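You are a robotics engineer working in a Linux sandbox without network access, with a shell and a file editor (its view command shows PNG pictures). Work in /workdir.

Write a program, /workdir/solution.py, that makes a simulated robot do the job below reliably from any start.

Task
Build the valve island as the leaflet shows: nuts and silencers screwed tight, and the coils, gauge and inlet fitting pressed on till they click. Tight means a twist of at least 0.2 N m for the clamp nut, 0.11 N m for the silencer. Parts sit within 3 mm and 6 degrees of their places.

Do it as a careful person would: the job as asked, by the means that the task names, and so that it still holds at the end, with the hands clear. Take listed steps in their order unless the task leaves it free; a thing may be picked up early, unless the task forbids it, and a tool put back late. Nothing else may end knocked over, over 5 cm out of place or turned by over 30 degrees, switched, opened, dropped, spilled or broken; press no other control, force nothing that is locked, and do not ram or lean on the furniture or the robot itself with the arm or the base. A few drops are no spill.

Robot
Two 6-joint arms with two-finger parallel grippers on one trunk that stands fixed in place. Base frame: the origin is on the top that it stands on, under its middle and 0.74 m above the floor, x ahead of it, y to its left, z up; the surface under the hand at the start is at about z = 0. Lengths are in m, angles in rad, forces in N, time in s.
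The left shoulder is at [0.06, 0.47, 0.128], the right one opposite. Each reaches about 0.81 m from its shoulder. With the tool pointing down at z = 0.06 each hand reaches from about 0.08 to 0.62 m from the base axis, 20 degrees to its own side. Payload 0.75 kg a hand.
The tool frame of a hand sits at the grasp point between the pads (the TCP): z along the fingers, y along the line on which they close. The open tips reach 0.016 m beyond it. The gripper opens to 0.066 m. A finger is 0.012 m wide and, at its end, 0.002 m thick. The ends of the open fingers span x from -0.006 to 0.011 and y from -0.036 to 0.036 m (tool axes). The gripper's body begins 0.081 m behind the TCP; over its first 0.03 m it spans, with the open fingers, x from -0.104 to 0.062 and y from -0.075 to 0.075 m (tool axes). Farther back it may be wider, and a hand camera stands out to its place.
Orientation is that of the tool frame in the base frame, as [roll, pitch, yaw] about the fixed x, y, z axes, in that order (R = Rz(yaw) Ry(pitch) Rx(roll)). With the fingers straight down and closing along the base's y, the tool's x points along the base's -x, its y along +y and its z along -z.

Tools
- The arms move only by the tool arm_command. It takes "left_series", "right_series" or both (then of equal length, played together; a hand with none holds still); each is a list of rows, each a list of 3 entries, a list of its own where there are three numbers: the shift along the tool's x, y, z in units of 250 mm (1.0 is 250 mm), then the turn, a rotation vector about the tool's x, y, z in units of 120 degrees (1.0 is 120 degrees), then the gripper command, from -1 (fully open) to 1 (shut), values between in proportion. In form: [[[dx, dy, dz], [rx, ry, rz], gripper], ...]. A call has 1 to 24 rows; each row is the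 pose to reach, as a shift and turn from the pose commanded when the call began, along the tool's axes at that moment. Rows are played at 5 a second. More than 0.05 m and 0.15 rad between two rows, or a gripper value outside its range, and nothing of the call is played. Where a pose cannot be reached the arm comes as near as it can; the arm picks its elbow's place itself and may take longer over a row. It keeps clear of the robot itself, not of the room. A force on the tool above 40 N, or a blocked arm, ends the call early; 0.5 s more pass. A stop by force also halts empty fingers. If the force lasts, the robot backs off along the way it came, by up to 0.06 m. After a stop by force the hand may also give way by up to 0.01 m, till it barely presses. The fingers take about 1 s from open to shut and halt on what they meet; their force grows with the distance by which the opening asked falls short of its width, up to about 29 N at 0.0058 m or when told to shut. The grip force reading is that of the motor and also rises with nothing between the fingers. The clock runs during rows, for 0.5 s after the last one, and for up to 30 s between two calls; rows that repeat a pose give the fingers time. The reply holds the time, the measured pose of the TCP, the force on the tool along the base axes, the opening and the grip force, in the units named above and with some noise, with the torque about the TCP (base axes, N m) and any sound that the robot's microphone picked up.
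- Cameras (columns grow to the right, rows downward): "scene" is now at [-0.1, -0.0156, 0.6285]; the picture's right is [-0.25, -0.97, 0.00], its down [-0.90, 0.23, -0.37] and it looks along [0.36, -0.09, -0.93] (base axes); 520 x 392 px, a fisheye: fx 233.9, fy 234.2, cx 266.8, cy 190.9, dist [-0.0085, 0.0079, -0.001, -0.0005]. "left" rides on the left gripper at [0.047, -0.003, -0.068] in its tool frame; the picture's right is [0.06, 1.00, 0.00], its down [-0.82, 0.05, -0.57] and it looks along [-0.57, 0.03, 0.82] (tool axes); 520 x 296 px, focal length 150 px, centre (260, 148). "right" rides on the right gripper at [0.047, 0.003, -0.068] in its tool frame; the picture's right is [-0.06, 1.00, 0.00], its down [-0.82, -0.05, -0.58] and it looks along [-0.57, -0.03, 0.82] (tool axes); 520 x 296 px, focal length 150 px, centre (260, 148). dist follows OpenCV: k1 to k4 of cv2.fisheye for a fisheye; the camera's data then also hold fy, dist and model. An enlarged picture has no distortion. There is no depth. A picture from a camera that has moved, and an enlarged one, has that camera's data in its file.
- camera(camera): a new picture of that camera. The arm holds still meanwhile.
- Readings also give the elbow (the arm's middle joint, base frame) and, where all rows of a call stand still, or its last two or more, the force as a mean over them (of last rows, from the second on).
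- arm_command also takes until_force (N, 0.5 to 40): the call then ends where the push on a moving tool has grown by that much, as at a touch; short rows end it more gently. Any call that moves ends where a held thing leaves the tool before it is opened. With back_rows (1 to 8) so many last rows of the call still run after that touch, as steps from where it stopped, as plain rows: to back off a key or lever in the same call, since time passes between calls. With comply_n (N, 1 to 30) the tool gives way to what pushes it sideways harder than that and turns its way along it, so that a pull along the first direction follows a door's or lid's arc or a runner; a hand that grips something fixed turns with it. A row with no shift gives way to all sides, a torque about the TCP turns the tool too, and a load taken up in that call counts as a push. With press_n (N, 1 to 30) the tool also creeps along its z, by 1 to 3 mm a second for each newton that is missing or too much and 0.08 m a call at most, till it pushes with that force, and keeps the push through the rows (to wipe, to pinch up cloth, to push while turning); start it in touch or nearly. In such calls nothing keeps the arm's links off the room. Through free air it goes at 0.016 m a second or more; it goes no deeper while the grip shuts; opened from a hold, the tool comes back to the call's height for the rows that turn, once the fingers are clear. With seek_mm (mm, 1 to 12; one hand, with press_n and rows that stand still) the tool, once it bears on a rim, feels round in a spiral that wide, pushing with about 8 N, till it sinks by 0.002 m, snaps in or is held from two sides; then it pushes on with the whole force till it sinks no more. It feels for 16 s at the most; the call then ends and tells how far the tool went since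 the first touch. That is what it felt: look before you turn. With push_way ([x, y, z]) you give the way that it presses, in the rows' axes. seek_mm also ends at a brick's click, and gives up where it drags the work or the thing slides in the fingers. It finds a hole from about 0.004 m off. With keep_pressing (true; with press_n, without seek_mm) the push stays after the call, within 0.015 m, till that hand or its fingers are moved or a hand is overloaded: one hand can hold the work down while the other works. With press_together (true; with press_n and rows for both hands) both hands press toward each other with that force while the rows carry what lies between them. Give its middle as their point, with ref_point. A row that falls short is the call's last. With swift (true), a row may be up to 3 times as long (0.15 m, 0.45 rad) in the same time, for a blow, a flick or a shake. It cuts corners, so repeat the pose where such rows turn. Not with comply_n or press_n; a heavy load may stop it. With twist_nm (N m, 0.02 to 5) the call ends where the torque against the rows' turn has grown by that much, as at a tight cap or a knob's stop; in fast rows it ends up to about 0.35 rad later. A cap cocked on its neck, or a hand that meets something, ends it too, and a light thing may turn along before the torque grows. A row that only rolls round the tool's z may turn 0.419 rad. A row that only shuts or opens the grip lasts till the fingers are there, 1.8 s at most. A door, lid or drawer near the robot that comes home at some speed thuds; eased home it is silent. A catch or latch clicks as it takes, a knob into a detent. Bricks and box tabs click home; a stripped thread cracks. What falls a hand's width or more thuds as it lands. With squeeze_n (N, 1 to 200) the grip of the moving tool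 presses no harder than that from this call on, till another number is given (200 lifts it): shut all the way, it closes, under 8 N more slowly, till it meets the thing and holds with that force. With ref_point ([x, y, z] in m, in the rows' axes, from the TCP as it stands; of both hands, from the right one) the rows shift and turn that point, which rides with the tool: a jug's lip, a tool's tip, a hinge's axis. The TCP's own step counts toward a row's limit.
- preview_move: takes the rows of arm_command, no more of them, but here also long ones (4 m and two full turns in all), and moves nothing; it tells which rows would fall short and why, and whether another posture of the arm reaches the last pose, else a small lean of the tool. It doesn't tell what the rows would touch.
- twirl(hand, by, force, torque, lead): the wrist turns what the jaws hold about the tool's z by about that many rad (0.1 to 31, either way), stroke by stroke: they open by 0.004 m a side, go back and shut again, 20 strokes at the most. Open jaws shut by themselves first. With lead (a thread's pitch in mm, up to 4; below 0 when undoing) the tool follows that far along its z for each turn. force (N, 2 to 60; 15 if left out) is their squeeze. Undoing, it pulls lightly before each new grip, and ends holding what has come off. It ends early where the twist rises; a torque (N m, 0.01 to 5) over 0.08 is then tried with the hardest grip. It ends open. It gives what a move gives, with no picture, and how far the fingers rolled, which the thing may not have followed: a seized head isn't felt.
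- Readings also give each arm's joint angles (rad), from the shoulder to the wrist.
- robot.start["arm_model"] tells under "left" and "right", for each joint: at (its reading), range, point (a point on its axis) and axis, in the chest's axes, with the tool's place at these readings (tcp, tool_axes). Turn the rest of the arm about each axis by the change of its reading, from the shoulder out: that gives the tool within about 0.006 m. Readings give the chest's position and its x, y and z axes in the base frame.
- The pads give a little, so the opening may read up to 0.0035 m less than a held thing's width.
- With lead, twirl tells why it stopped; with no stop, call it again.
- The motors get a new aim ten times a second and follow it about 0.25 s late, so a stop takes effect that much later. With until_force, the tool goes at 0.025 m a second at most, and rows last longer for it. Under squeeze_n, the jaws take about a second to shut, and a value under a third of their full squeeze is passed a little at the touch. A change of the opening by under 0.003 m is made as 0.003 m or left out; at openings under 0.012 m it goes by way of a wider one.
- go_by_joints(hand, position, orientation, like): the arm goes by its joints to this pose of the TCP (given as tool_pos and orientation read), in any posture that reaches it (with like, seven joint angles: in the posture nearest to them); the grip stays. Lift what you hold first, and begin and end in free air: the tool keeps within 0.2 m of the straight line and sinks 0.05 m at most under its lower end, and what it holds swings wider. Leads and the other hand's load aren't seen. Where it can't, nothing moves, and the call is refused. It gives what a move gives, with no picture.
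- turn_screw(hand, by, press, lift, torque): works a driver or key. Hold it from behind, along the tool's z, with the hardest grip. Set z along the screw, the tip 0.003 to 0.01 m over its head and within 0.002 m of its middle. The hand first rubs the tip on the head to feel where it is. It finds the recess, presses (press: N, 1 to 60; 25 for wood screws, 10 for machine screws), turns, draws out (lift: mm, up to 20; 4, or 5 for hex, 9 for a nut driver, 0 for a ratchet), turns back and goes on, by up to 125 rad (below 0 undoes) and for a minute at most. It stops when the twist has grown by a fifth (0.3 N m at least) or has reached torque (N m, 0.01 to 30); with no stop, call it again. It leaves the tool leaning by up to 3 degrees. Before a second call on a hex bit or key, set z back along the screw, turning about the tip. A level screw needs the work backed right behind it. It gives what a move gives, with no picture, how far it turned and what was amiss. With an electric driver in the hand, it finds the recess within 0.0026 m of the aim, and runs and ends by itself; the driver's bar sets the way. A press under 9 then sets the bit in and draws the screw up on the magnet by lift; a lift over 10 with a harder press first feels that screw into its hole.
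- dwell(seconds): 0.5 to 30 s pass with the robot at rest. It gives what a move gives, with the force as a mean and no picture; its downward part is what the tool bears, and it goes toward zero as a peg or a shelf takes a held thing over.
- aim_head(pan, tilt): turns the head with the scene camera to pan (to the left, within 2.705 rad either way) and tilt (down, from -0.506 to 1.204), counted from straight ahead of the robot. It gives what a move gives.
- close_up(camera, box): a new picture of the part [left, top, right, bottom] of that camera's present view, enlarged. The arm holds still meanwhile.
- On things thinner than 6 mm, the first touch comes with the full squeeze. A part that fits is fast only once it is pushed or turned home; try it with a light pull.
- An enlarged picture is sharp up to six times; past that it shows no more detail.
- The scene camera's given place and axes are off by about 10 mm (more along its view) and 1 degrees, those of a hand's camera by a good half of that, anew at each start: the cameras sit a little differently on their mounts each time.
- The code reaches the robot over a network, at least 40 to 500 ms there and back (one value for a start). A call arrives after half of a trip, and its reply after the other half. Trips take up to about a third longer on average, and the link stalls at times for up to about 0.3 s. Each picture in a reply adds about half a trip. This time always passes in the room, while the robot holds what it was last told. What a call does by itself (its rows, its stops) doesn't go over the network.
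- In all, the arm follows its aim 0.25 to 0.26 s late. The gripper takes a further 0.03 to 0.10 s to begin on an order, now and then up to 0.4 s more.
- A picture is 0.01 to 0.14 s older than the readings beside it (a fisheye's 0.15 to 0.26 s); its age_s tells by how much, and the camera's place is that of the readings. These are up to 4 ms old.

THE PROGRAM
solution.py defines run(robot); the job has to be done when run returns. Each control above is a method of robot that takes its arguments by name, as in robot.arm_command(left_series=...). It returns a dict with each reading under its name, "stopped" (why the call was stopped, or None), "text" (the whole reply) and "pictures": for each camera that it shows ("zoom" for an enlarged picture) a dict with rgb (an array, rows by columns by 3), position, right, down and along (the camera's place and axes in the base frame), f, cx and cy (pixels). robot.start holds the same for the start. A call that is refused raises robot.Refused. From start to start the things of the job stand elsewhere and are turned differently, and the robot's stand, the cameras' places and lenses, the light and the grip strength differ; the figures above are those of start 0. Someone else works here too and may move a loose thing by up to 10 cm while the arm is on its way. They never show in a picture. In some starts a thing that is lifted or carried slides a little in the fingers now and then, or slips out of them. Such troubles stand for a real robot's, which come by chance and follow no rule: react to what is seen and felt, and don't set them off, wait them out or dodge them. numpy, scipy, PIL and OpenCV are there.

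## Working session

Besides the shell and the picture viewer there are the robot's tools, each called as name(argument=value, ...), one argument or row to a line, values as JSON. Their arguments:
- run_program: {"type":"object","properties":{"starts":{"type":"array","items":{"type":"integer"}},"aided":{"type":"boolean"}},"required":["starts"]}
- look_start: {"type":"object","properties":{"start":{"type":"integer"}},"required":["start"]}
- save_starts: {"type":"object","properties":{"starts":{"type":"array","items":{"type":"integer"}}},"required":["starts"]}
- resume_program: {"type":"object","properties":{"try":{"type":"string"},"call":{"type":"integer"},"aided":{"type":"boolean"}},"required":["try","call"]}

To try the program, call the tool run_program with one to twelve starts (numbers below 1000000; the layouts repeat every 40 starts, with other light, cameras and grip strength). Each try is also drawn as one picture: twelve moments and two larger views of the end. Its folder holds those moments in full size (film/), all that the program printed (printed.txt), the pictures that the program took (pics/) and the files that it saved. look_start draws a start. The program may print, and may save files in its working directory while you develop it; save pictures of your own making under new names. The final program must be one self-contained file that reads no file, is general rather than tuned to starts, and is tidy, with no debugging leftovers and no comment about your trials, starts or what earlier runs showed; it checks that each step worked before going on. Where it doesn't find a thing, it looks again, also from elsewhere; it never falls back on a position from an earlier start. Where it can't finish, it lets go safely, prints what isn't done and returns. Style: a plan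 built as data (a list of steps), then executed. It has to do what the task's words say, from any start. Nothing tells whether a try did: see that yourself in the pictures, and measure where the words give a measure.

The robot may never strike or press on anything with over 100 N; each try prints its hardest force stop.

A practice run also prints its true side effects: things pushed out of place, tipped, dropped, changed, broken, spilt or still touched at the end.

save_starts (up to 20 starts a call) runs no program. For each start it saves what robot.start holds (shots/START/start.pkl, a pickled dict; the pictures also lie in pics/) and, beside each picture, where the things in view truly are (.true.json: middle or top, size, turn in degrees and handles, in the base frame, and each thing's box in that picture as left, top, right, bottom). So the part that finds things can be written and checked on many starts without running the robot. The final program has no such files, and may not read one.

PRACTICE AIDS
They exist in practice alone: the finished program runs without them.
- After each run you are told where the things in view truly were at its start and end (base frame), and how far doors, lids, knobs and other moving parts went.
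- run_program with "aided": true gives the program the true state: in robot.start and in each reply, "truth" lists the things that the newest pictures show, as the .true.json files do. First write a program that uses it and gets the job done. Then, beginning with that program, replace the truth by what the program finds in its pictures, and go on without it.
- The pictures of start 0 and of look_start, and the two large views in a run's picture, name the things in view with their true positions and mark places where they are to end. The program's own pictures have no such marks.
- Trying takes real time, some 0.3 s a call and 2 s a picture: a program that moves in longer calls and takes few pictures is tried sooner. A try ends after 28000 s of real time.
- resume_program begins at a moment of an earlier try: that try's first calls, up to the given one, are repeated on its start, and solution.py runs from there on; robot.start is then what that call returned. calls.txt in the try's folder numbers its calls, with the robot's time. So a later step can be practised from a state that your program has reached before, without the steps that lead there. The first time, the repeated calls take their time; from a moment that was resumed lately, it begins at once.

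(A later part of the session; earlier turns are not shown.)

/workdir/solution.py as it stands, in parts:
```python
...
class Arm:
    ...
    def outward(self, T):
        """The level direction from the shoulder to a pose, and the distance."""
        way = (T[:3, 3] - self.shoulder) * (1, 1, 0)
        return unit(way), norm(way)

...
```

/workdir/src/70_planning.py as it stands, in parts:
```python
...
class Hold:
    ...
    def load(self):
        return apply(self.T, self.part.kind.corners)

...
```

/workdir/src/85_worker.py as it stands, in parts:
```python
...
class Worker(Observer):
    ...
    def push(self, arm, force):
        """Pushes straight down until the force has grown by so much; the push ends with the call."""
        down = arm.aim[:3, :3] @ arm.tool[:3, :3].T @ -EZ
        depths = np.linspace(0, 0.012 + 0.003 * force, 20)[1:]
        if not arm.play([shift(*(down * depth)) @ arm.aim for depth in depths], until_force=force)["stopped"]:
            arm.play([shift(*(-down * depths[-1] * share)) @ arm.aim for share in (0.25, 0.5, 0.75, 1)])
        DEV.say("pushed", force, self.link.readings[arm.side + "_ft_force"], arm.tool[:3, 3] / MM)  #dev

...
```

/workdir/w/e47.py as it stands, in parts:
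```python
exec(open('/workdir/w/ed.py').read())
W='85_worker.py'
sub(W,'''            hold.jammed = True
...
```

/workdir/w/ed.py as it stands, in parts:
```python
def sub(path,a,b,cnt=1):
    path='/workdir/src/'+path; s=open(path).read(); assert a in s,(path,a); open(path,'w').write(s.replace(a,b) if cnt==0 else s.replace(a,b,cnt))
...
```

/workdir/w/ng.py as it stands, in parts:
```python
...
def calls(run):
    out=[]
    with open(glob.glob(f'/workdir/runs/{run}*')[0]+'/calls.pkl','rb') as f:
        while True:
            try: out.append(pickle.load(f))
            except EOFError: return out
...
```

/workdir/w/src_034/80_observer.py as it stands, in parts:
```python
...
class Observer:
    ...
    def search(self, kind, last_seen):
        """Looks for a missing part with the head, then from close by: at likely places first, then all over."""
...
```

```bash
cd /workdir; cat > w/pf.py <<'E'
import pickle,glob,re,sys,numpy as np
R=[]
for run in sys.argv[1:]:
  for d in sorted(glob.glob(f'/workdir/runs/{run}*')):
    C=[]
    with open(d+'/calls.pkl','rb') as f:
        try:
            while True: C.append(pickle.load(f))
        except EOFError: pass
    for k,(c,a,r) in enumerate(C):
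        if a.get('until_force',0)>=20:
            side='left' if 'left_series' in a else 'right'
            p=np.array(r[side+'_tool_pos']); sh=np.array([.06,.47 if side=='left' else -.47,.128])
            m=re.search(r'([\d.]+) N',str(r['stopped']))
            R.append((np.hypot(*(p-sh)[:2]),a['until_force'],float(m[1]) if m else -1,r[side+'_opening']*1e3,bool(re.search('snap|click',str(r.get('heard')))),k+1,int(d.split('start')[1])))
            ex=r['text']
R=np.array(R); np.set_printoptions(precision=2,suppress=True)
print(ex[-900:])
for lo,hi in ((0,.3),(.3,.35),(.35,.4),(.4,.45),(.45,.5),(.5,.7)):
    for F in (20,27,33):
        S=R[(R[:,0]>=lo)&(R[:,0]<hi)&(R[:,1]==F)]
        if len(S): print(lo,hi,F,len(S),'nostop',(S[:,2]<0).sum(),'click',int(S[:,4].sum()),np.sort(S[:,2])[::-1][:14])
E
python3 w/pf.py 034
```

```text
0.1, 0.1, 0.1]
left_wrist_torque: [0.01, -0.01, 0.03]
left_opening: 0.0659
left_gripper_force: 0.0
left_joint angles: [-0.024, -0.396, 0.0, 1.576, 0.019, 2.004, -0.044]
left_elbow: [-0.0011, 0.469, 0.4281]
right_tool_pos: [0.2833, -0.1365, 0.0554]
right_orientation: [3.096, 0.044, 1.782]
right_ft_force: [0.1, -1.2, -7.2]
right_wrist_torque: [0.25, -0.14, 0.01]
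right_opening: 0.0129
right_gripper_force: 33.3
right_joint angles: [1.012, 0.276, 0.0, 1.803, -0.072, 1.065, 2.405]
right_elbow: [0.1338, -0.3521, 0.401]
right joints allow a turn about the tool's z of: [0.524, -5.411]
chest position: [0.0001, -0.0002, 0.128]
chest axes: [[1.0, 0.0, -0.0001], [0.0, 1.0, 0.0], [0.0001, 0.0, 1.0]]
head pan, tilt: [-0.002, 1.098]
heard: snap
stopped in row 4 (right hand): the force on the tool changed by as much as was asked; the commanded pose now lies on the row's line, as far along as the tool got
0 0.3 20 8 nostop 4 click 5 [59. 57. 51. 44. -1. -1. -1. -1.]
0 0.3 27 3 nostop 2 click 0 [45. -1. -1.]
0.3 0.35 20 8 nostop 8 click 5 [-1. -1. -1. -1. -1. -1. -1. -1.]
0.3 0.35 27 3 nostop 3 click 0 [-1. -1. -1.]
0.35 0.4 20 12 nostop 12 click 11 [-1. -1. -1. -1. -1. -1. -1. -1. -1. -1. -1. -1.]
0.35 0.4 27 1 nostop 1 click 0 [-1.]
0.4 0.45 20 25 nostop 25 click 19 [-1. -1. -1. -1. -1. -1. -1. -1. -1. -1. -1. -1. -1. -1.]
0.4 0.45 27 6 nostop 6 click 0 [-1. -1. -1. -1. -1. -1.]
0.45 0.5 20 17 nostop 17 click 17 [-1. -1. -1. -1. -1. -1. -1. -1. -1. -1. -1. -1. -1. -1.]
0.5 0.7 20 16 nostop 16 click 15 [-1. -1. -1. -1. -1. -1. -1. -1. -1. -1. -1. -1. -1. -1.]
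0.5 0.7 27 1 nostop 1 click 0 [-1.]
```

```bash
cd /workdir; cp -r src w/src_036; cat > w/e48.py <<'E'
exec(open('/workdir/w/ed.py').read())
sub('85_worker.py',"""        depths = np.linspace(0, 0.012 + 0.003 * force, 20)[1:]
""","""        softness = np.clip((arm.outward(arm.tool)[1] / 0.42) ** 2, 0.45, 1)     # the arm gives less near its shoulder
        depths = np.linspace(0, 0.012 + 0.003 * force * softness, 20)[1:]
""")
E
python3 w/e48.py; ./b.sh; python3 -m pyflakes solution.py 2>&1 | head
```

```text
2951 solution.py
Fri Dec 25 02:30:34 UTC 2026
python3.13: No module named pyflakes
```

run_program(
  starts=[80,81,82,83,84,85,86,87,88,89,90,91],
  aided=true,
)

```text
start 80: the program ran to its end; ended at 2282 s after 1708 calls; force stops 1, the hardest at 44 N; side effects: none; picture: runs/037_start80/film.png
truly, at the start (base frame, m): clamp bar middle [0.174, -0.08, 0.005], turned 59.0 degrees; seal plate middle [0.28, 0.237, 0.017], turned -90.0 degrees; blue valve middle [0.127, 0.08, 0.028], turned 42.0 degrees; seal plate middle [0.28, 0.189, 0.017], turned -90.0 degrees; red valve middle [0.377, 0.105, 0.028], turned -5.0 degrees; seal plate middle [0.28, 0.141, 0.017], turned -90.0 degrees; blue valve middle [0.441, 0.131, 0.028], turned -114.0 degrees; seal plate middle [0.28, 0.093, 0.017], turned -90.0 degrees; silver valve middle [0.632, 0.045, 0.028], turned 22.0 degrees; solenoid coil middle [0.448, 0.06, 0.013], turned 142.0 degrees; solenoid coil middle [0.478, -0.251, 0.013], turned -117.0 degrees; solenoid coil middle [0.41, -0.061, 0.013], turned 171.0 degrees; solenoid coil middle [0.417, -0.261, 0.013], turned -71.0 degrees; clamp nut middle [0.441, -0.138, 0.008], turned 73.0 degrees; clamp nut middle [0.377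, -0.402, 0.008], turned 107.0 degrees; silencer middle [0.24, -0.4, 0.009], turned 142.0 degrees
truly, at the end (base frame, m): clamp bar middle [0.286, -0.15, 0.075], turned 90.0 degrees; blue valve middle [0.3, -0.17, 0.065], turned -90.0 degrees; red valve middle [0.3, -0.13, 0.065], turned -90.0 degrees; seal plate middle [0.3, -0.21, 0.035], turned -89.0 degrees; blue valve middle [0.3, -0.089, 0.065], turned -90.0 degrees; silver valve middle [0.3, -0.21, 0.065], turned -90.0 degrees; solenoid coil middle [0.315, -0.09, 0.083], turned 89.0 degrees; solenoid coil middle [0.315, -0.17, 0.083], turned -91.0 degrees; solenoid coil middle [0.315, -0.13, 0.083], turned -90.0 degrees; solenoid coil middle [0.315, -0.21, 0.083], turned -90.0 degrees; clamp nut middle [0.286, -0.058, 0.087], turned -119.0 degrees; clamp nut middle [0.286, -0.242, 0.087], turned 110.0 degrees; silencer middle [0.318, -0.288, 0.048], turned 64.0 degrees; silencer middle [0.318, -0.012, 0.048], turned 32.0 degrees; inlet fitting middle [0.281, -0.288, 0.037], turned 149.0 degrees; pressure gauge middle [0.281, -0.012, 0.038], turned -92.0 degrees
silencer: the right arm was stopped: stopped in row 7 (right hand): the held thing left the tool; the commanded pose is now the measured one
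the silencer is not where it was
seal plate: the seal plate is not where it was
blue valve: the right arm was stopped: stopped in row 8 (right hand): the held thing left the tool; the commanded pose is now the measured one
the blue valve is not where it was

start 81: the program ran to its end; ended at 1835 s after 1525 calls; force stops 0; side effects: none; picture: runs/037_start81/film.png
truly, at the start (base frame, m): clamp bar middle [0.39, 0.14, 0.005], turned 77.0 degrees; seal plate middle [0.23, 0.337, 0.017], turned -90.0 degrees; blue valve middle [0.325, -0.067, 0.028], turned -30.0 degrees; seal plate middle [0.23, 0.289, 0.017], turned -90.0 degrees; red valve middle [0.154, -0.073, 0.028], turned -45.0 degrees; seal plate middle [0.23, 0.241, 0.017], turned -90.0 degrees; blue valve middle [0.08, 0.034, 0.028], turned 14.0 degrees; seal plate middle [0.23, 0.193, 0.017], turned -90.0 degrees; silver valve middle [0.153, 0.179, 0.028], turned -74.0 degrees; solenoid coil middle [0.418, -0.118, 0.013], turned 100.0 degrees; solenoid coil middle [0.302, -0.436, 0.013], turned 135.0 degrees; solenoid coil middle [0.482, -0.181, 0.013], turned 37.0 degrees; solenoid coil middle [0.463, -0.467, 0.013], turned 23.0 degrees; clamp nut middle [0.365, -0.001, 0.008], turned 85.0 degrees; clamp nut middle [0.143, 0.044, 0.008], turned 115.0 degrees; silencer middle [0.204, -0.519, 0.009], turned 178.0 degrees
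truly, at the end (base frame, m): clamp bar middle [0.236, -0.05, 0.075], turned 90.0 degrees; seal plate middle [0.25, 0.01, 0.035], turned -90.0 degrees; blue valve middle [0.25, -0.07, 0.065], turned -90.0 degrees; red valve middle [0.25, -0.03, 0.065], turned -90.0 degrees; blue valve middle [0.25, 0.01, 0.065], turned -90.0 degrees; seal plate middle [0.25, -0.11, 0.035], turned -90.0 degrees; silver valve middle [0.25, -0.11, 0.065], turned -90.0 degrees; solenoid coil middle [0.265, 0.01, 0.083], turned 180.0 degrees; solenoid coil middle [0.265, -0.07, 0.083], turned 180.0 degrees; solenoid coil middle [0.265, -0.03, 0.083], turned 90.0 degrees; solenoid coil middle [0.265, -0.11, 0.083], turned 90.0 degrees; clamp nut middle [0.236, -0.142, 0.087], turned 32.0 degrees; clamp nut middle [0.236, 0.042, 0.087], turned -146.0 degrees; silencer middle [0.268, -0.188, 0.048], turned 107.0 degrees; silencer middle [0.268, 0.088, 0.048], turned -176.0 degrees; inlet fitting middle [0.231, -0.188, 0.037], turned 30.0 degrees
silencer: the silencer is not where it was

start 82: the program ran to its end; ended at 2281 s after 1727 calls; force stops 0; side effects: none; picture: runs/037_start82/film.png
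truly, at the start (base frame, m): clamp bar middle [0.217, -0.134, 0.005], turned 101.0 degrees; seal plate middle [0.28, 0.337, 0.017], turned -90.0 degrees; blue valve middle [0.461, 0.28, 0.028], turned 146.0 degrees; seal plate middle [0.28, 0.289, 0.017], turned -90.0 degrees; red valve middle [0.491, -0.088, 0.028], turned 172.0 degrees; seal plate middle [0.28, 0.241, 0.017], turned -90.0 degrees; blue valve middle [0.423, -0.111, 0.028], turned -30.0 degrees; seal plate middle [0.28, 0.193, 0.017], turned -90.0 degrees; silver valve middle [0.395, 0.355, 0.028], turned -67.0 degrees; solenoid coil middle [0.36, -0.08, 0.013], turned 104.0 degrees; solenoid coil middle [0.463, -0.212, 0.013], turned 128.0 degrees; solenoid coil middle [0.357, -0.261, 0.013], turned 82.0 degrees; solenoid coil middle [0.474, -0.4, 0.013], turned 112.0 degrees; clamp nut middle [0.362, 0.177, 0.008], turned -88.0 degrees; clamp nut middle [0.123, 0.038, 0.008], turned -98.0 degrees; silencer middle [0.41, -0.028, 0.009], turned -169.0 degrees
truly, at the end (base frame, m): clamp bar middle [0.286, -0.051, 0.075], turned -90.0 degrees; seal plate middle [0.3, 0.01, 0.035], turned -90.0 degrees; blue valve middle [0.3, 0.01, 0.065], turned -90.0 degrees; red valve middle [0.3, -0.03, 0.065], turned -90.0 degrees; blue valve middle [0.3, -0.07, 0.065], turned -90.0 degrees; seal plate middle [0.3, -0.11, 0.035], turned 90.0 degrees; silver valve middle [0.3, -0.11, 0.065], turned -90.0 degrees; solenoid coil middle [0.315, 0.01, 0.083], turned 0.0 degrees; solenoid coil middle [0.315, -0.03, 0.083], turned 180.0 degrees; solenoid coil middle [0.315, -0.07, 0.083], turned 180.0 degrees; solenoid coil middle [0.315, -0.11, 0.083], turned 180.0 degrees; clamp nut middle [0.286, 0.042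, 0.087], turned 86.0 degrees; clamp nut middle [0.286, -0.142, 0.087], turned -96.0 degrees; silencer middle [0.318, 0.088, 0.048], turned -72.0 degrees; silencer middle [0.318, -0.188, 0.048], turned 77.0 degrees; inlet fitting middle [0.281, -0.188, 0.037], turned 151.0 degrees
blue valve: the left arm was stopped: stopped in row 8 (left hand): the held thing left the tool; the commanded pose is now the measured one
the blue valve is not where it was
clamp bar: the clamp bar does not sit at its place
clamp bar: the clamp bar does not sit at its place
clamp bar: the clamp bar does not sit at its place

start 83: the program ran to its end; ended at 2395 s after 1759 calls; force stops 0; side effects: none; picture: runs/037_start83/film.png
truly, at the start (base frame, m): clamp bar middle [0.428, 0.061, 0.005], turned 177.0 degrees; seal plate middle [0.28, 0.237, 0.017], turned -90.0 degrees; blue valve middle [0.141, 0.255, 0.028], turned 163.0 degrees; seal plate middle [0.28, 0.189, 0.017], turned -90.0 degrees; red valve middle [0.522, 0.128, 0.028], turned -87.0 degrees; seal plate middle [0.28, 0.141, 0.017], turned -90.0 degrees; blue valve middle [0.394, -0.088, 0.028], turned 9.0 degrees; seal plate middle [0.28, 0.093, 0.017], turned -90.0 degrees; silver valve middle [0.427, 0.261, 0.028], turned -149.0 degrees; solenoid coil middle [0.363, -0.164, 0.013], turned -165.0 degrees; solenoid coil middle [0.443, -0.384, 0.013], turned -112.0 degrees; solenoid coil middle [0.392, -0.527, 0.013], turned -14.0 degrees; solenoid coil middle [0.353, -0.612, 0.013], turned 30.0 degrees; clamp nut middle [0.333, -0.344, 0.008], turned 42.0 degrees; clamp nut middle [0.246, -0.171, 0.008], turned 127.0 degrees; silencer middle [0.23, -0.441, 0.009], turned -98.0 degrees
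truly, at the end (base frame, m): clamp bar middle [0.286, -0.15, 0.075], turned 90.0 degrees; seal plate middle [0.3, -0.09, 0.035], turned 90.0 degrees; blue valve middle [0.3, -0.089, 0.065], turned -90.0 degrees; red valve middle [0.3, -0.13, 0.065], turned -90.0 degrees; blue valve middle [0.3, -0.17, 0.065], turned -90.0 degrees; seal plate middle [0.3, -0.21, 0.035], turned 90.0 degrees; silver valve middle [0.3, -0.21, 0.065], turned -90.0 degrees; solenoid coil middle [0.315, -0.09, 0.083], turned 90.0 degrees; solenoid coil middle [0.315, -0.13, 0.083], turned 180.0 degrees; solenoid coil middle [0.315, -0.17, 0.083], turned 90.0 degrees; solenoid coil middle [0.315, -0.21, 0.083], turned 90.0 degrees; clamp nut middle [0.286, -0.242, 0.087], turned -66.0 degrees; clamp nut middle [0.286, -0.058, 0.087], turned -22.0 degrees; silencer middle [0.318, -0.012, 0.048], turned 109.0 degrees; silencer middle [0.318, -0.288, 0.048], turned -178.0 degrees; inlet fitting middle [0.298, -0.259, 0.039], turned 178.0 degrees
clamp nut: the clamp nut does not go in
inlet fitting: the inlet fitting did not click
inlet fitting: no hand can bring the inlet fitting to its place
inlet fitting: no hand could take the inlet fitting where it lay
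inlet fitting: the inlet fitting is not where it was
inlet fitting: no hand can bring the inlet fitting to its place
inlet fitting: the inlet fitting is not where it was
not done: inlet fitting

start 84: the program ran to its end; ended at 2038 s after 1504 calls; force stops 0; side effects: none; picture: runs/037_start84/film.png
truly, at the start (base frame, m): clamp bar middle [0.405, -0.003, 0.005], turned 101.0 degrees; seal plate middle [0.28, 0.387, 0.017], turned -90.0 degrees; blue valve middle [0.422, 0.164, 0.028], turned -173.0 degrees; seal plate middle [0.28, 0.338, 0.017], turned -90.0 degrees; red valve middle [0.577, 0.265, 0.028], turned -172.0 degrees; seal plate middle [0.28, 0.291, 0.017], turned -90.0 degrees; blue valve middle [0.431, 0.293, 0.028], turned -109.0 degrees; seal plate middle [0.28, 0.243, 0.017], turned -90.0 degrees; silver valve middle [0.089, 0.107, 0.028], turned -119.0 degrees; solenoid coil middle [0.379, -0.17, 0.013], turned 75.0 degrees; solenoid coil middle [0.247, -0.093, 0.013], turned -81.0 degrees; solenoid coil middle [0.237, 0.029, 0.013], turned 132.0 degrees; solenoid coil middle [0.506, -0.072, 0.013], turned -72.0 degrees; clamp nut middle [0.445, -0.166, 0.008], turned 26.0 degrees; clamp nut middle [0.179, 0.015, 0.008], turned -38.0 degrees; silencer middle [0.21, -0.301, 0.009], turned 120.0 degrees
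truly, at the end (base frame, m): clamp bar middle [0.286, 0.0, 0.075], turned 90.0 degrees; seal plate middle [0.3, 0.06, 0.035], turned -90.0 degrees; blue valve middle [0.3, -0.02, 0.065], turned -89.0 degrees; red valve middle [0.3, 0.02, 0.065], turned -91.0 degrees; blue valve middle [0.3, 0.06, 0.065], turned -90.0 degrees; seal plate middle [0.3, -0.06, 0.035], turned 90.0 degrees; silver valve middle [0.3, -0.06, 0.065], turned -91.0 degrees; solenoid coil middle [0.315, -0.06, 0.083], turned 89.0 degrees; solenoid coil middle [0.315, -0.02, 0.083], turned 0.0 degrees; solenoid coil middle [0.315, 0.06, 0.083], turned -179.0 degrees; solenoid coil middle [0.315, 0.02, 0.083], turned -180.0 degrees; clamp nut middle [0.286, -0.092, 0.087], turned -8.0 degrees; clamp nut middle [0.286, 0.092, 0.087], turned 70.0 degrees; silencer middle [0.318, 0.138, 0.048], turned -177.0 degrees; silencer middle [0.318, -0.138, 0.048], turned -176.0 degrees; inlet fitting middle [0.281, -0.138, 0.037], turned 150.0 degrees
clamp bar: the clamp bar does not sit at its place
inlet fitting: the inlet fitting does not sit at its place
inlet fitting: the inlet fitting does not sit at its place
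inlet fitting: the inlet fitting does not sit at its place
inlet fitting: the inlet fitting does not sit at its place

start 85: the program ran to its end; ended at 1991 s after 1266 calls; force stops 2, the hardest at 49 N; side effects: none; picture: runs/037_start85/film.png
truly, at the start (base frame, m): clamp bar middle [0.495, -0.03, 0.005], turned -98.0 degrees; seal plate middle [0.28, 0.537, 0.017], turned -90.0 degrees; blue valve middle [0.211, 0.251, 0.028], turned -84.0 degrees; seal plate middle [0.28, 0.489, 0.017], turned -90.0 degrees; red valve middle [0.438, 0.14, 0.028], turned 123.0 degrees; seal plate middle [0.28, 0.441, 0.017], turned -90.0 degrees; blue valve middle [0.192, 0.344, 0.028], turned -160.0 degrees; seal plate middle [0.28, 0.393, 0.017], turned -90.0 degrees; silver valve middle [0.462, 0.359, 0.028], turned 5.0 degrees; solenoid coil middle [0.367, 0.143, 0.013], turned -77.0 degrees; solenoid coil middle [0.387, -0.271, 0.013], turned 83.0 degrees; solenoid coil middle [0.375, 0.031, 0.013], turned 104.0 degrees; solenoid coil middle [0.166, -0.221, 0.013], turned 39.0 degrees; clamp nut middle [0.409, -0.017, 0.008], turned -82.0 degrees; clamp nut middle [0.418, 0.261, 0.008], turned 173.0 degrees; silencer middle [0.327, -0.051, 0.009], turned 132.0 degrees
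truly, at the end (base frame, m): clamp bar middle [0.286, 0.149, 0.075], turned -90.0 degrees; blue valve middle [0.3, 0.13, 0.065], turned -90.0 degrees; red valve middle [0.3, 0.17, 0.065], turned -90.0 degrees; blue valve middle [0.3, 0.21, 0.065], turned -90.0 degrees; seal plate middle [0.3, 0.09, 0.035], turned -90.0 degrees; silver valve middle [0.3, 0.09, 0.065], turned -91.0 degrees; solenoid coil middle [0.315, 0.21, 0.083], turned 0.0 degrees; solenoid coil middle [0.315, 0.09, 0.083], turned -179.0 degrees; solenoid coil middle [0.315, 0.17, 0.083], turned -179.0 degrees; solenoid coil middle [0.315, 0.13, 0.083], turned 90.0 degrees; clamp nut middle [0.286, 0.058, 0.087], turned -85.0 degrees; clamp nut middle [0.286, 0.242, 0.087], turned -90.0 degrees; silencer middle [0.318, 0.288, 0.048], turned -56.0 degrees; silencer middle [0.318, 0.012, 0.048], turned -176.0 degrees; inlet fitting middle [0.281, 0.012, 0.037], turned 172.0 degrees; pressure gauge middle [0.281, 0.288, 0.038], turned -90.0 degrees
clamp bar: the clamp bar does not sit at its place
inlet fitting: the inlet fitting did not click
inlet fitting: the inlet fitting does not sit at its place
inlet fitting: the inlet fitting does not sit at its place
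inlet fitting: the inlet fitting does not sit at its place
inlet fitting: the inlet fitting has slipped out of the fingers
inlet fitting: the inlet fitting does not sit at its place
inlet fitting: the inlet fitting has slipped out of the fingers
not done: inlet fitting

start 86: the program ran to its end; ended at 2511 s after 2007 calls; force stops 0; side effects: none; picture: runs/037_start86/film.png
truly, at the start (base frame, m): clamp bar middle [0.375, 0.036, 0.005], turned -73.0 degrees; seal plate middle [0.28, 0.387, 0.017], turned -90.0 degrees; blue valve middle [0.441, 0.373, 0.028], turned -171.0 degrees; seal plate middle [0.28, 0.339, 0.017], turned -90.0 degrees; red valve middle [0.487, 0.209, 0.028], turned -123.0 degrees; seal plate middle [0.28, 0.291, 0.017], turned -90.0 degrees; blue valve middle [0.518, 0.085, 0.028], turned 39.0 degrees; seal plate middle [0.28, 0.243, 0.017], turned -90.0 degrees; silver valve middle [0.166, 0.357, 0.028], turned 54.0 degrees; solenoid coil middle [0.234, 0.057, 0.013], turned 39.0 degrees; solenoid coil middle [0.391, -0.263, 0.013], turned 65.0 degrees; solenoid coil middle [0.413, -0.121, 0.013], turned 3.0 degrees; solenoid coil middle [0.397, -0.38, 0.013], turned -2.0 degrees; clamp nut middle [0.521, -0.045, 0.008], turned -22.0 degrees; clamp nut middle [0.46, -0.123, 0.008], turned 66.0 degrees; silencer middle [0.363, -0.147, 0.009], turned 35.0 degrees
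truly, at the end (base frame, m): clamp bar middle [0.287, 0.001, 0.075], turned 90.0 degrees; seal plate middle [0.3, 0.06, 0.035], turned -89.0 degrees; blue valve middle [0.3, 0.06, 0.065], turned -90.0 degrees; red valve middle [0.3, 0.02, 0.065], turned -90.0 degrees; blue valve middle [0.3, -0.02, 0.065], turned -90.0 degrees; seal plate middle [0.3, -0.06, 0.035], turned 90.0 degrees; silver valve middle [0.3, -0.06, 0.065], turned -90.0 degrees; solenoid coil middle [0.315, 0.06, 0.083], turned 90.0 degrees; solenoid coil middle [0.315, -0.02, 0.083], turned 91.0 degrees; solenoid coil middle [0.315, 0.02, 0.083], turned -90.0 degrees; solenoid coil middle [0.315, -0.06, 0.083], turned 90.0 degrees; clamp nut middle [0.286, 0.092, 0.087], turned 112.0 degrees; clamp nut middle [0.286, -0.092, 0.087], turned -104.0 degrees; silencer middle [0.318, -0.138, 0.048], turned -108.0 degrees; silencer middle [0.318, 0.138, 0.048], turned -69.0 degrees; inlet fitting middle [0.281, -0.138, 0.037], turned -29.0 degrees
clamp bar: the clamp bar does not go in
clamp bar: the clamp bar does not sit at its place
clamp nut: the clamp nut is not where it was
inlet fitting: the inlet fitting does not go down to its seat

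start 87: the program ran to its end; ended at 1757 s after 1528 calls; force stops 0; side effects: none; picture: runs/037_start87/film.png
truly, at the start (base frame, m): clamp bar middle [0.186, 0.128, 0.005], turned -103.0 degrees; seal plate middle [0.28, 0.437, 0.017], turned -90.0 degrees; blue valve middle [0.593, 0.389, 0.028], turned -152.0 degrees; seal plate middle [0.28, 0.389, 0.017], turned -90.0 degrees; red valve middle [0.434, 0.08, 0.028], turned 10.0 degrees; seal plate middle [0.28, 0.341, 0.017], turned -90.0 degrees; blue valve middle [0.092, 0.296, 0.028], turned 36.0 degrees; seal plate middle [0.28, 0.293, 0.017], turned -90.0 degrees; silver valve middle [0.365, 0.318, 0.028], turned -50.0 degrees; solenoid coil middle [0.532, 0.073, 0.013], turned 73.0 degrees; solenoid coil middle [0.45, -0.012, 0.013], turned 171.0 degrees; solenoid coil middle [0.354, -0.165, 0.013], turned -118.0 degrees; solenoid coil middle [0.414, -0.136, 0.013], turned 119.0 degrees; clamp nut middle [0.222, -0.102, 0.008], turned 27.0 degrees; clamp nut middle [0.388, 0.181, 0.008], turned -125.0 degrees; silencer middle [0.462, -0.246, 0.009], turned -136.0 degrees
truly, at the end (base frame, m): clamp bar middle [0.287, 0.05, 0.075], turned -90.0 degrees; seal plate middle [0.3, 0.11, 0.035], turned -90.0 degrees; blue valve middle [0.3, 0.11, 0.065], turned -90.0 degrees; red valve middle [0.3, 0.07, 0.065], turned -90.0 degrees; blue valve middle [0.3, 0.03, 0.065], turned -90.0 degrees; seal plate middle [0.3, -0.01, 0.035], turned -90.0 degrees; silver valve middle [0.3, -0.01, 0.065], turned -90.0 degrees; solenoid coil middle [0.315, 0.11, 0.083], turned 1.0 degrees; solenoid coil middle [0.315, 0.07, 0.083], turned 1.0 degrees; solenoid coil middle [0.315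, -0.01, 0.083], turned -91.0 degrees; solenoid coil middle [0.315, 0.03, 0.083], turned -180.0 degrees; clamp nut middle [0.286, -0.042, 0.087], turned -39.0 degrees; clamp nut middle [0.286, 0.142, 0.087], turned -2.0 degrees; silencer middle [0.318, 0.188, 0.048], turned 93.0 degrees; silencer middle [0.318, -0.088, 0.048], turned -160.0 degrees; inlet fitting middle [0.281, -0.088, 0.037], turned 32.0 degrees

start 88: the program ran to its end; ended at 2409 s after 2032 calls; force stops 0; side effects: none; picture: runs/037_start88/film.png
truly, at the start (base frame, m): clamp bar middle [0.42, -0.04, 0.005], turned -101.0 degrees; seal plate middle [0.28, 0.337, 0.017], turned -90.0 degrees; blue valve middle [0.362, 0.185, 0.028], turned 119.0 degrees; seal plate middle [0.28, 0.289, 0.017], turned -90.0 degrees; red valve middle [0.429, 0.359, 0.028], turned -60.0 degrees; seal plate middle [0.28, 0.241, 0.017], turned -90.0 degrees; blue valve middle [0.463, 0.184, 0.028], turned -100.0 degrees; seal plate middle [0.28, 0.193, 0.017], turned -90.0 degrees; silver valve middle [0.222, 0.46, 0.028], turned 9.0 degrees; solenoid coil middle [0.365, -0.3, 0.013], turned 112.0 degrees; solenoid coil middle [0.367, -0.484, 0.013], turned 119.0 degrees; solenoid coil middle [0.23, -0.476, 0.013], turned 61.0 degrees; solenoid coil middle [0.457, -0.432, 0.013], turned 28.0 degrees; clamp nut middle [0.412, 0.104, 0.008], turned 43.0 degrees; clamp nut middle [0.181, -0.259, 0.008], turned -58.0 degrees; silencer middle [0.34, -0.246, 0.009], turned -72.0 degrees
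truly, at the end (base frame, m): clamp bar middle [0.287, -0.051, 0.075], turned -90.0 degrees; seal plate middle [0.3, 0.01, 0.035], turned -90.0 degrees; blue valve middle [0.3, 0.01, 0.065], turned -90.0 degrees; red valve middle [0.3, -0.03, 0.065], turned -91.0 degrees; blue valve middle [0.3, -0.07, 0.065], turned -90.0 degrees; seal plate middle [0.3, -0.11, 0.035], turned 90.0 degrees; silver valve middle [0.3, -0.11, 0.065], turned -90.0 degrees; solenoid coil middle [0.315, 0.01, 0.083], turned 89.0 degrees; solenoid coil middle [0.315, -0.11, 0.083], turned -180.0 degrees; solenoid coil middle [0.315, -0.07, 0.083], turned 89.0 degrees; solenoid coil middle [0.315, -0.03, 0.083], turned 88.0 degrees; clamp nut middle [0.286, 0.042, 0.087], turned 166.0 degrees; clamp nut middle [0.286, -0.142, 0.087], turned -95.0 degrees; silencer middle [0.318, -0.188, 0.048], turned 168.0 degrees; silencer middle [0.318, 0.088, 0.048], turned 64.0 degrees; inlet fitting middle [0.281, -0.188, 0.037], turned -150.0 degrees

start 89: the program ran to its end; ended at 1908 s after 1912 calls; force stops 1, the hardest at 48 N; side effects: none; picture: runs/037_start89/film.png
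truly, at the start (base frame, m): clamp bar middle [0.343, -0.042, 0.005], turned -81.0 degrees; seal plate middle [0.23, 0.287, 0.017], turned -90.0 degrees; blue valve middle [0.089, 0.038, 0.028], turned -4.0 degrees; seal plate middle [0.23, 0.239, 0.017], turned -90.0 degrees; red valve middle [0.434, 0.039, 0.028], turned 160.0 degrees; seal plate middle [0.23, 0.191, 0.017], turned -90.0 degrees; blue valve middle [0.183, 0.017, 0.028], turned 86.0 degrees; seal plate middle [0.23, 0.143, 0.017], turned -90.0 degrees; silver valve middle [0.376, 0.35, 0.028], turned -116.0 degrees; solenoid coil middle [0.358, -0.266, 0.013], turned -178.0 degrees; solenoid coil middle [0.4, -0.063, 0.013], turned -86.0 degrees; solenoid coil middle [0.081, -0.328, 0.013], turned 8.0 degrees; solenoid coil middle [0.145, -0.24, 0.013], turned -160.0 degrees; clamp nut middle [0.167, -0.106, 0.008], turned -68.0 degrees; clamp nut middle [0.305, -0.289, 0.008], turned 97.0 degrees; silencer middle [0.418, -0.233, 0.009], turned -86.0 degrees
truly, at the end (base frame, m): clamp bar middle [0.236, -0.1, 0.075], turned -90.0 degrees; seal plate middle [0.25, -0.04, 0.035], turned -90.0 degrees; blue valve middle [0.25, -0.04, 0.065], turned -90.0 degrees; seal plate middle [0.25, -0.08, 0.035], turned 90.0 degrees; red valve middle [0.25, -0.08, 0.065], turned -90.0 degrees; blue valve middle [0.25, -0.12, 0.065], turned -90.0 degrees; seal plate middle [0.25, -0.16, 0.035], turned -90.0 degrees; silver valve middle [0.25, -0.16, 0.065], turned -90.0 degrees; solenoid coil middle [0.265, -0.12, 0.083], turned -91.0 degrees; solenoid coil middle [0.265, -0.04, 0.083], turned 180.0 degrees; solenoid coil middle [0.265, -0.16, 0.083], turned 0.0 degrees; solenoid coil middle [0.265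, -0.08, 0.083], turned -90.0 degrees; clamp nut middle [0.236, -0.008, 0.087], turned -21.0 degrees; clamp nut middle [0.236, -0.192, 0.087], turned -41.0 degrees; silencer middle [0.268, -0.238, 0.048], turned -144.0 degrees; silencer middle [0.268, 0.038, 0.048], turned 18.0 degrees
clamp bar: the clamp bar does not sit at its place
clamp nut: the fingers did not close on the clamp nut
clamp nut: the clamp nut is not where it was
clamp nut: the clamp nut has slipped out of the fingers

start 90: the program ran to its end; ended at 2296 s after 1665 calls; force stops 0; side effects: none; picture: runs/037_start90/film.png
truly, at the start (base frame, m): clamp bar middle [0.198, -0.141, 0.005], turned -62.0 degrees; seal plate middle [0.28, 0.287, 0.017], turned -90.0 degrees; blue valve middle [0.079, 0.203, 0.028], turned 24.0 degrees; seal plate middle [0.28, 0.239, 0.017], turned -90.0 degrees; red valve middle [0.377, -0.102, 0.028], turned -172.0 degrees; seal plate middle [0.28, 0.191, 0.017], turned -90.0 degrees; blue valve middle [0.579, 0.111, 0.028], turned -81.0 degrees; seal plate middle [0.28, 0.143, 0.017], turned -90.0 degrees; silver valve middle [0.362, 0.283, 0.028], turned 57.0 degrees; solenoid coil middle [0.197, 0.008, 0.013], turned 109.0 degrees; solenoid coil middle [0.489, -0.071, 0.013], turned -62.0 degrees; solenoid coil middle [0.426, -0.191, 0.013], turned -127.0 degrees; solenoid coil middle [0.489, -0.19, 0.013], turned -92.0 degrees; clamp nut middle [0.091, -0.046, 0.008], turned -180.0 degrees; clamp nut middle [0.477, -0.254, 0.008], turned -151.0 degrees; silencer middle [0.207, -0.516, 0.009], turned -98.0 degrees
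truly, at the end (base frame, m): clamp bar middle [0.286, -0.1, 0.075], turned -90.0 degrees; blue valve middle [0.3, -0.04, 0.065], turned -90.0 degrees; red valve middle [0.3, -0.08, 0.065], turned -91.0 degrees; seal plate middle [0.3, -0.12, 0.035], turned 90.0 degrees; blue valve middle [0.3, -0.12, 0.065], turned -90.0 degrees; seal plate middle [0.3, -0.16, 0.035], turned 90.0 degrees; silver valve middle [0.3, -0.16, 0.065], turned -90.0 degrees; solenoid coil middle [0.315, -0.04, 0.083], turned -180.0 degrees; solenoid coil middle [0.315, -0.08, 0.083], turned 1.0 degrees; solenoid coil middle [0.315, -0.16, 0.083], turned -89.0 degrees; solenoid coil middle [0.315, -0.12, 0.083], turned 0.0 degrees; clamp nut middle [0.286, -0.008, 0.087], turned -24.0 degrees; clamp nut middle [0.286, -0.192, 0.087], turned 174.0 degrees; silencer middle [0.318, -0.238, 0.048], turned -160.0 degrees; silencer middle [0.318, 0.038, 0.048], turned 51.0 degrees; inlet fitting middle [0.281, -0.238, 0.037], turned 30.0 degrees
inlet fitting: the inlet fitting is not where it was

start 91: the program ran to its end; ended at 2415 s after 1713 calls; force stops 1, the hardest at 40 N; side effects: none; picture: runs/037_start91/film.png
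truly, at the start (base frame, m): clamp bar middle [0.356, -0.265, 0.005], turned -90.0 degrees; seal plate middle [0.28, 0.237, 0.017], turned -90.0 degrees; blue valve middle [0.506, -0.073, 0.028], turned 163.0 degrees; seal plate middle [0.28, 0.189, 0.017], turned -90.0 degrees; red valve middle [0.24, -0.101, 0.028], turned -165.0 degrees; seal plate middle [0.28, 0.141, 0.017], turned -90.0 degrees; blue valve middle [0.434, 0.08, 0.028], turned -140.0 degrees; seal plate middle [0.28, 0.093, 0.017], turned -90.0 degrees; silver valve middle [0.445, 0.33, 0.028], turned -172.0 degrees; solenoid coil middle [0.489, -0.186, 0.013], turned 102.0 degrees; solenoid coil middle [0.271, -0.682, 0.013], turned 139.0 degrees; solenoid coil middle [0.428, -0.462, 0.013], turned -163.0 degrees; solenoid coil middle [0.451, -0.105, 0.013], turned 107.0 degrees; clamp nut middle [0.467, 0.004, 0.008], turned 48.0 degrees; clamp nut middle [0.243, -0.195, 0.008], turned 54.0 degrees; silencer middle [0.218, -0.547, 0.009], turned 149.0 degrees
truly, at the end (base frame, m): clamp bar middle [0.286, -0.15, 0.075], turned -90.0 degrees; seal plate middle [0.3, -0.09, 0.035], turned 90.0 degrees; blue valve middle [0.3, -0.17, 0.065], turned -90.0 degrees; seal plate middle [0.301, -0.13, 0.035], turned 90.0 degrees; red valve middle [0.3, -0.13, 0.065], turned -90.0 degrees; seal plate middle [0.3, -0.21, 0.035], turned 90.0 degrees; blue valve middle [0.3, -0.09, 0.065], turned -90.0 degrees; seal plate middle [0.3, -0.17, 0.035], turned 90.0 degrees; silver valve middle [0.3, -0.21, 0.065], turned -90.0 degrees; solenoid coil middle [0.315, -0.13, 0.083], turned 0.0 degrees; solenoid coil middle [0.315, -0.21, 0.083], turned -90.0 degrees; solenoid coil middle [0.315, -0.17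, 0.083], turned -91.0 degrees; solenoid coil middle [0.315, -0.09, 0.083], turned 180.0 degrees; clamp nut middle [0.286, -0.058, 0.087], turned 149.0 degrees; clamp nut middle [0.286, -0.242, 0.087], turned 0.0 degrees; silencer middle [0.318, -0.288, 0.048], turned -158.0 degrees
seal plate: the fingers did not close on the seal plate
seal plate: the seal plate is not where it was
silver valve: no hand could take the silver valve where it lay
silver valve: the left arm was stopped: stopped in row 6 (left hand): the held thing left the tool; the commanded pose is now the measured one
the silver valve is not where it was
clamp bar: no hand could take the clamp bar where it lay
clamp nut: the thread of the clamp nut has not caught
clamp nut: the thread of the clamp nut has not caught
```

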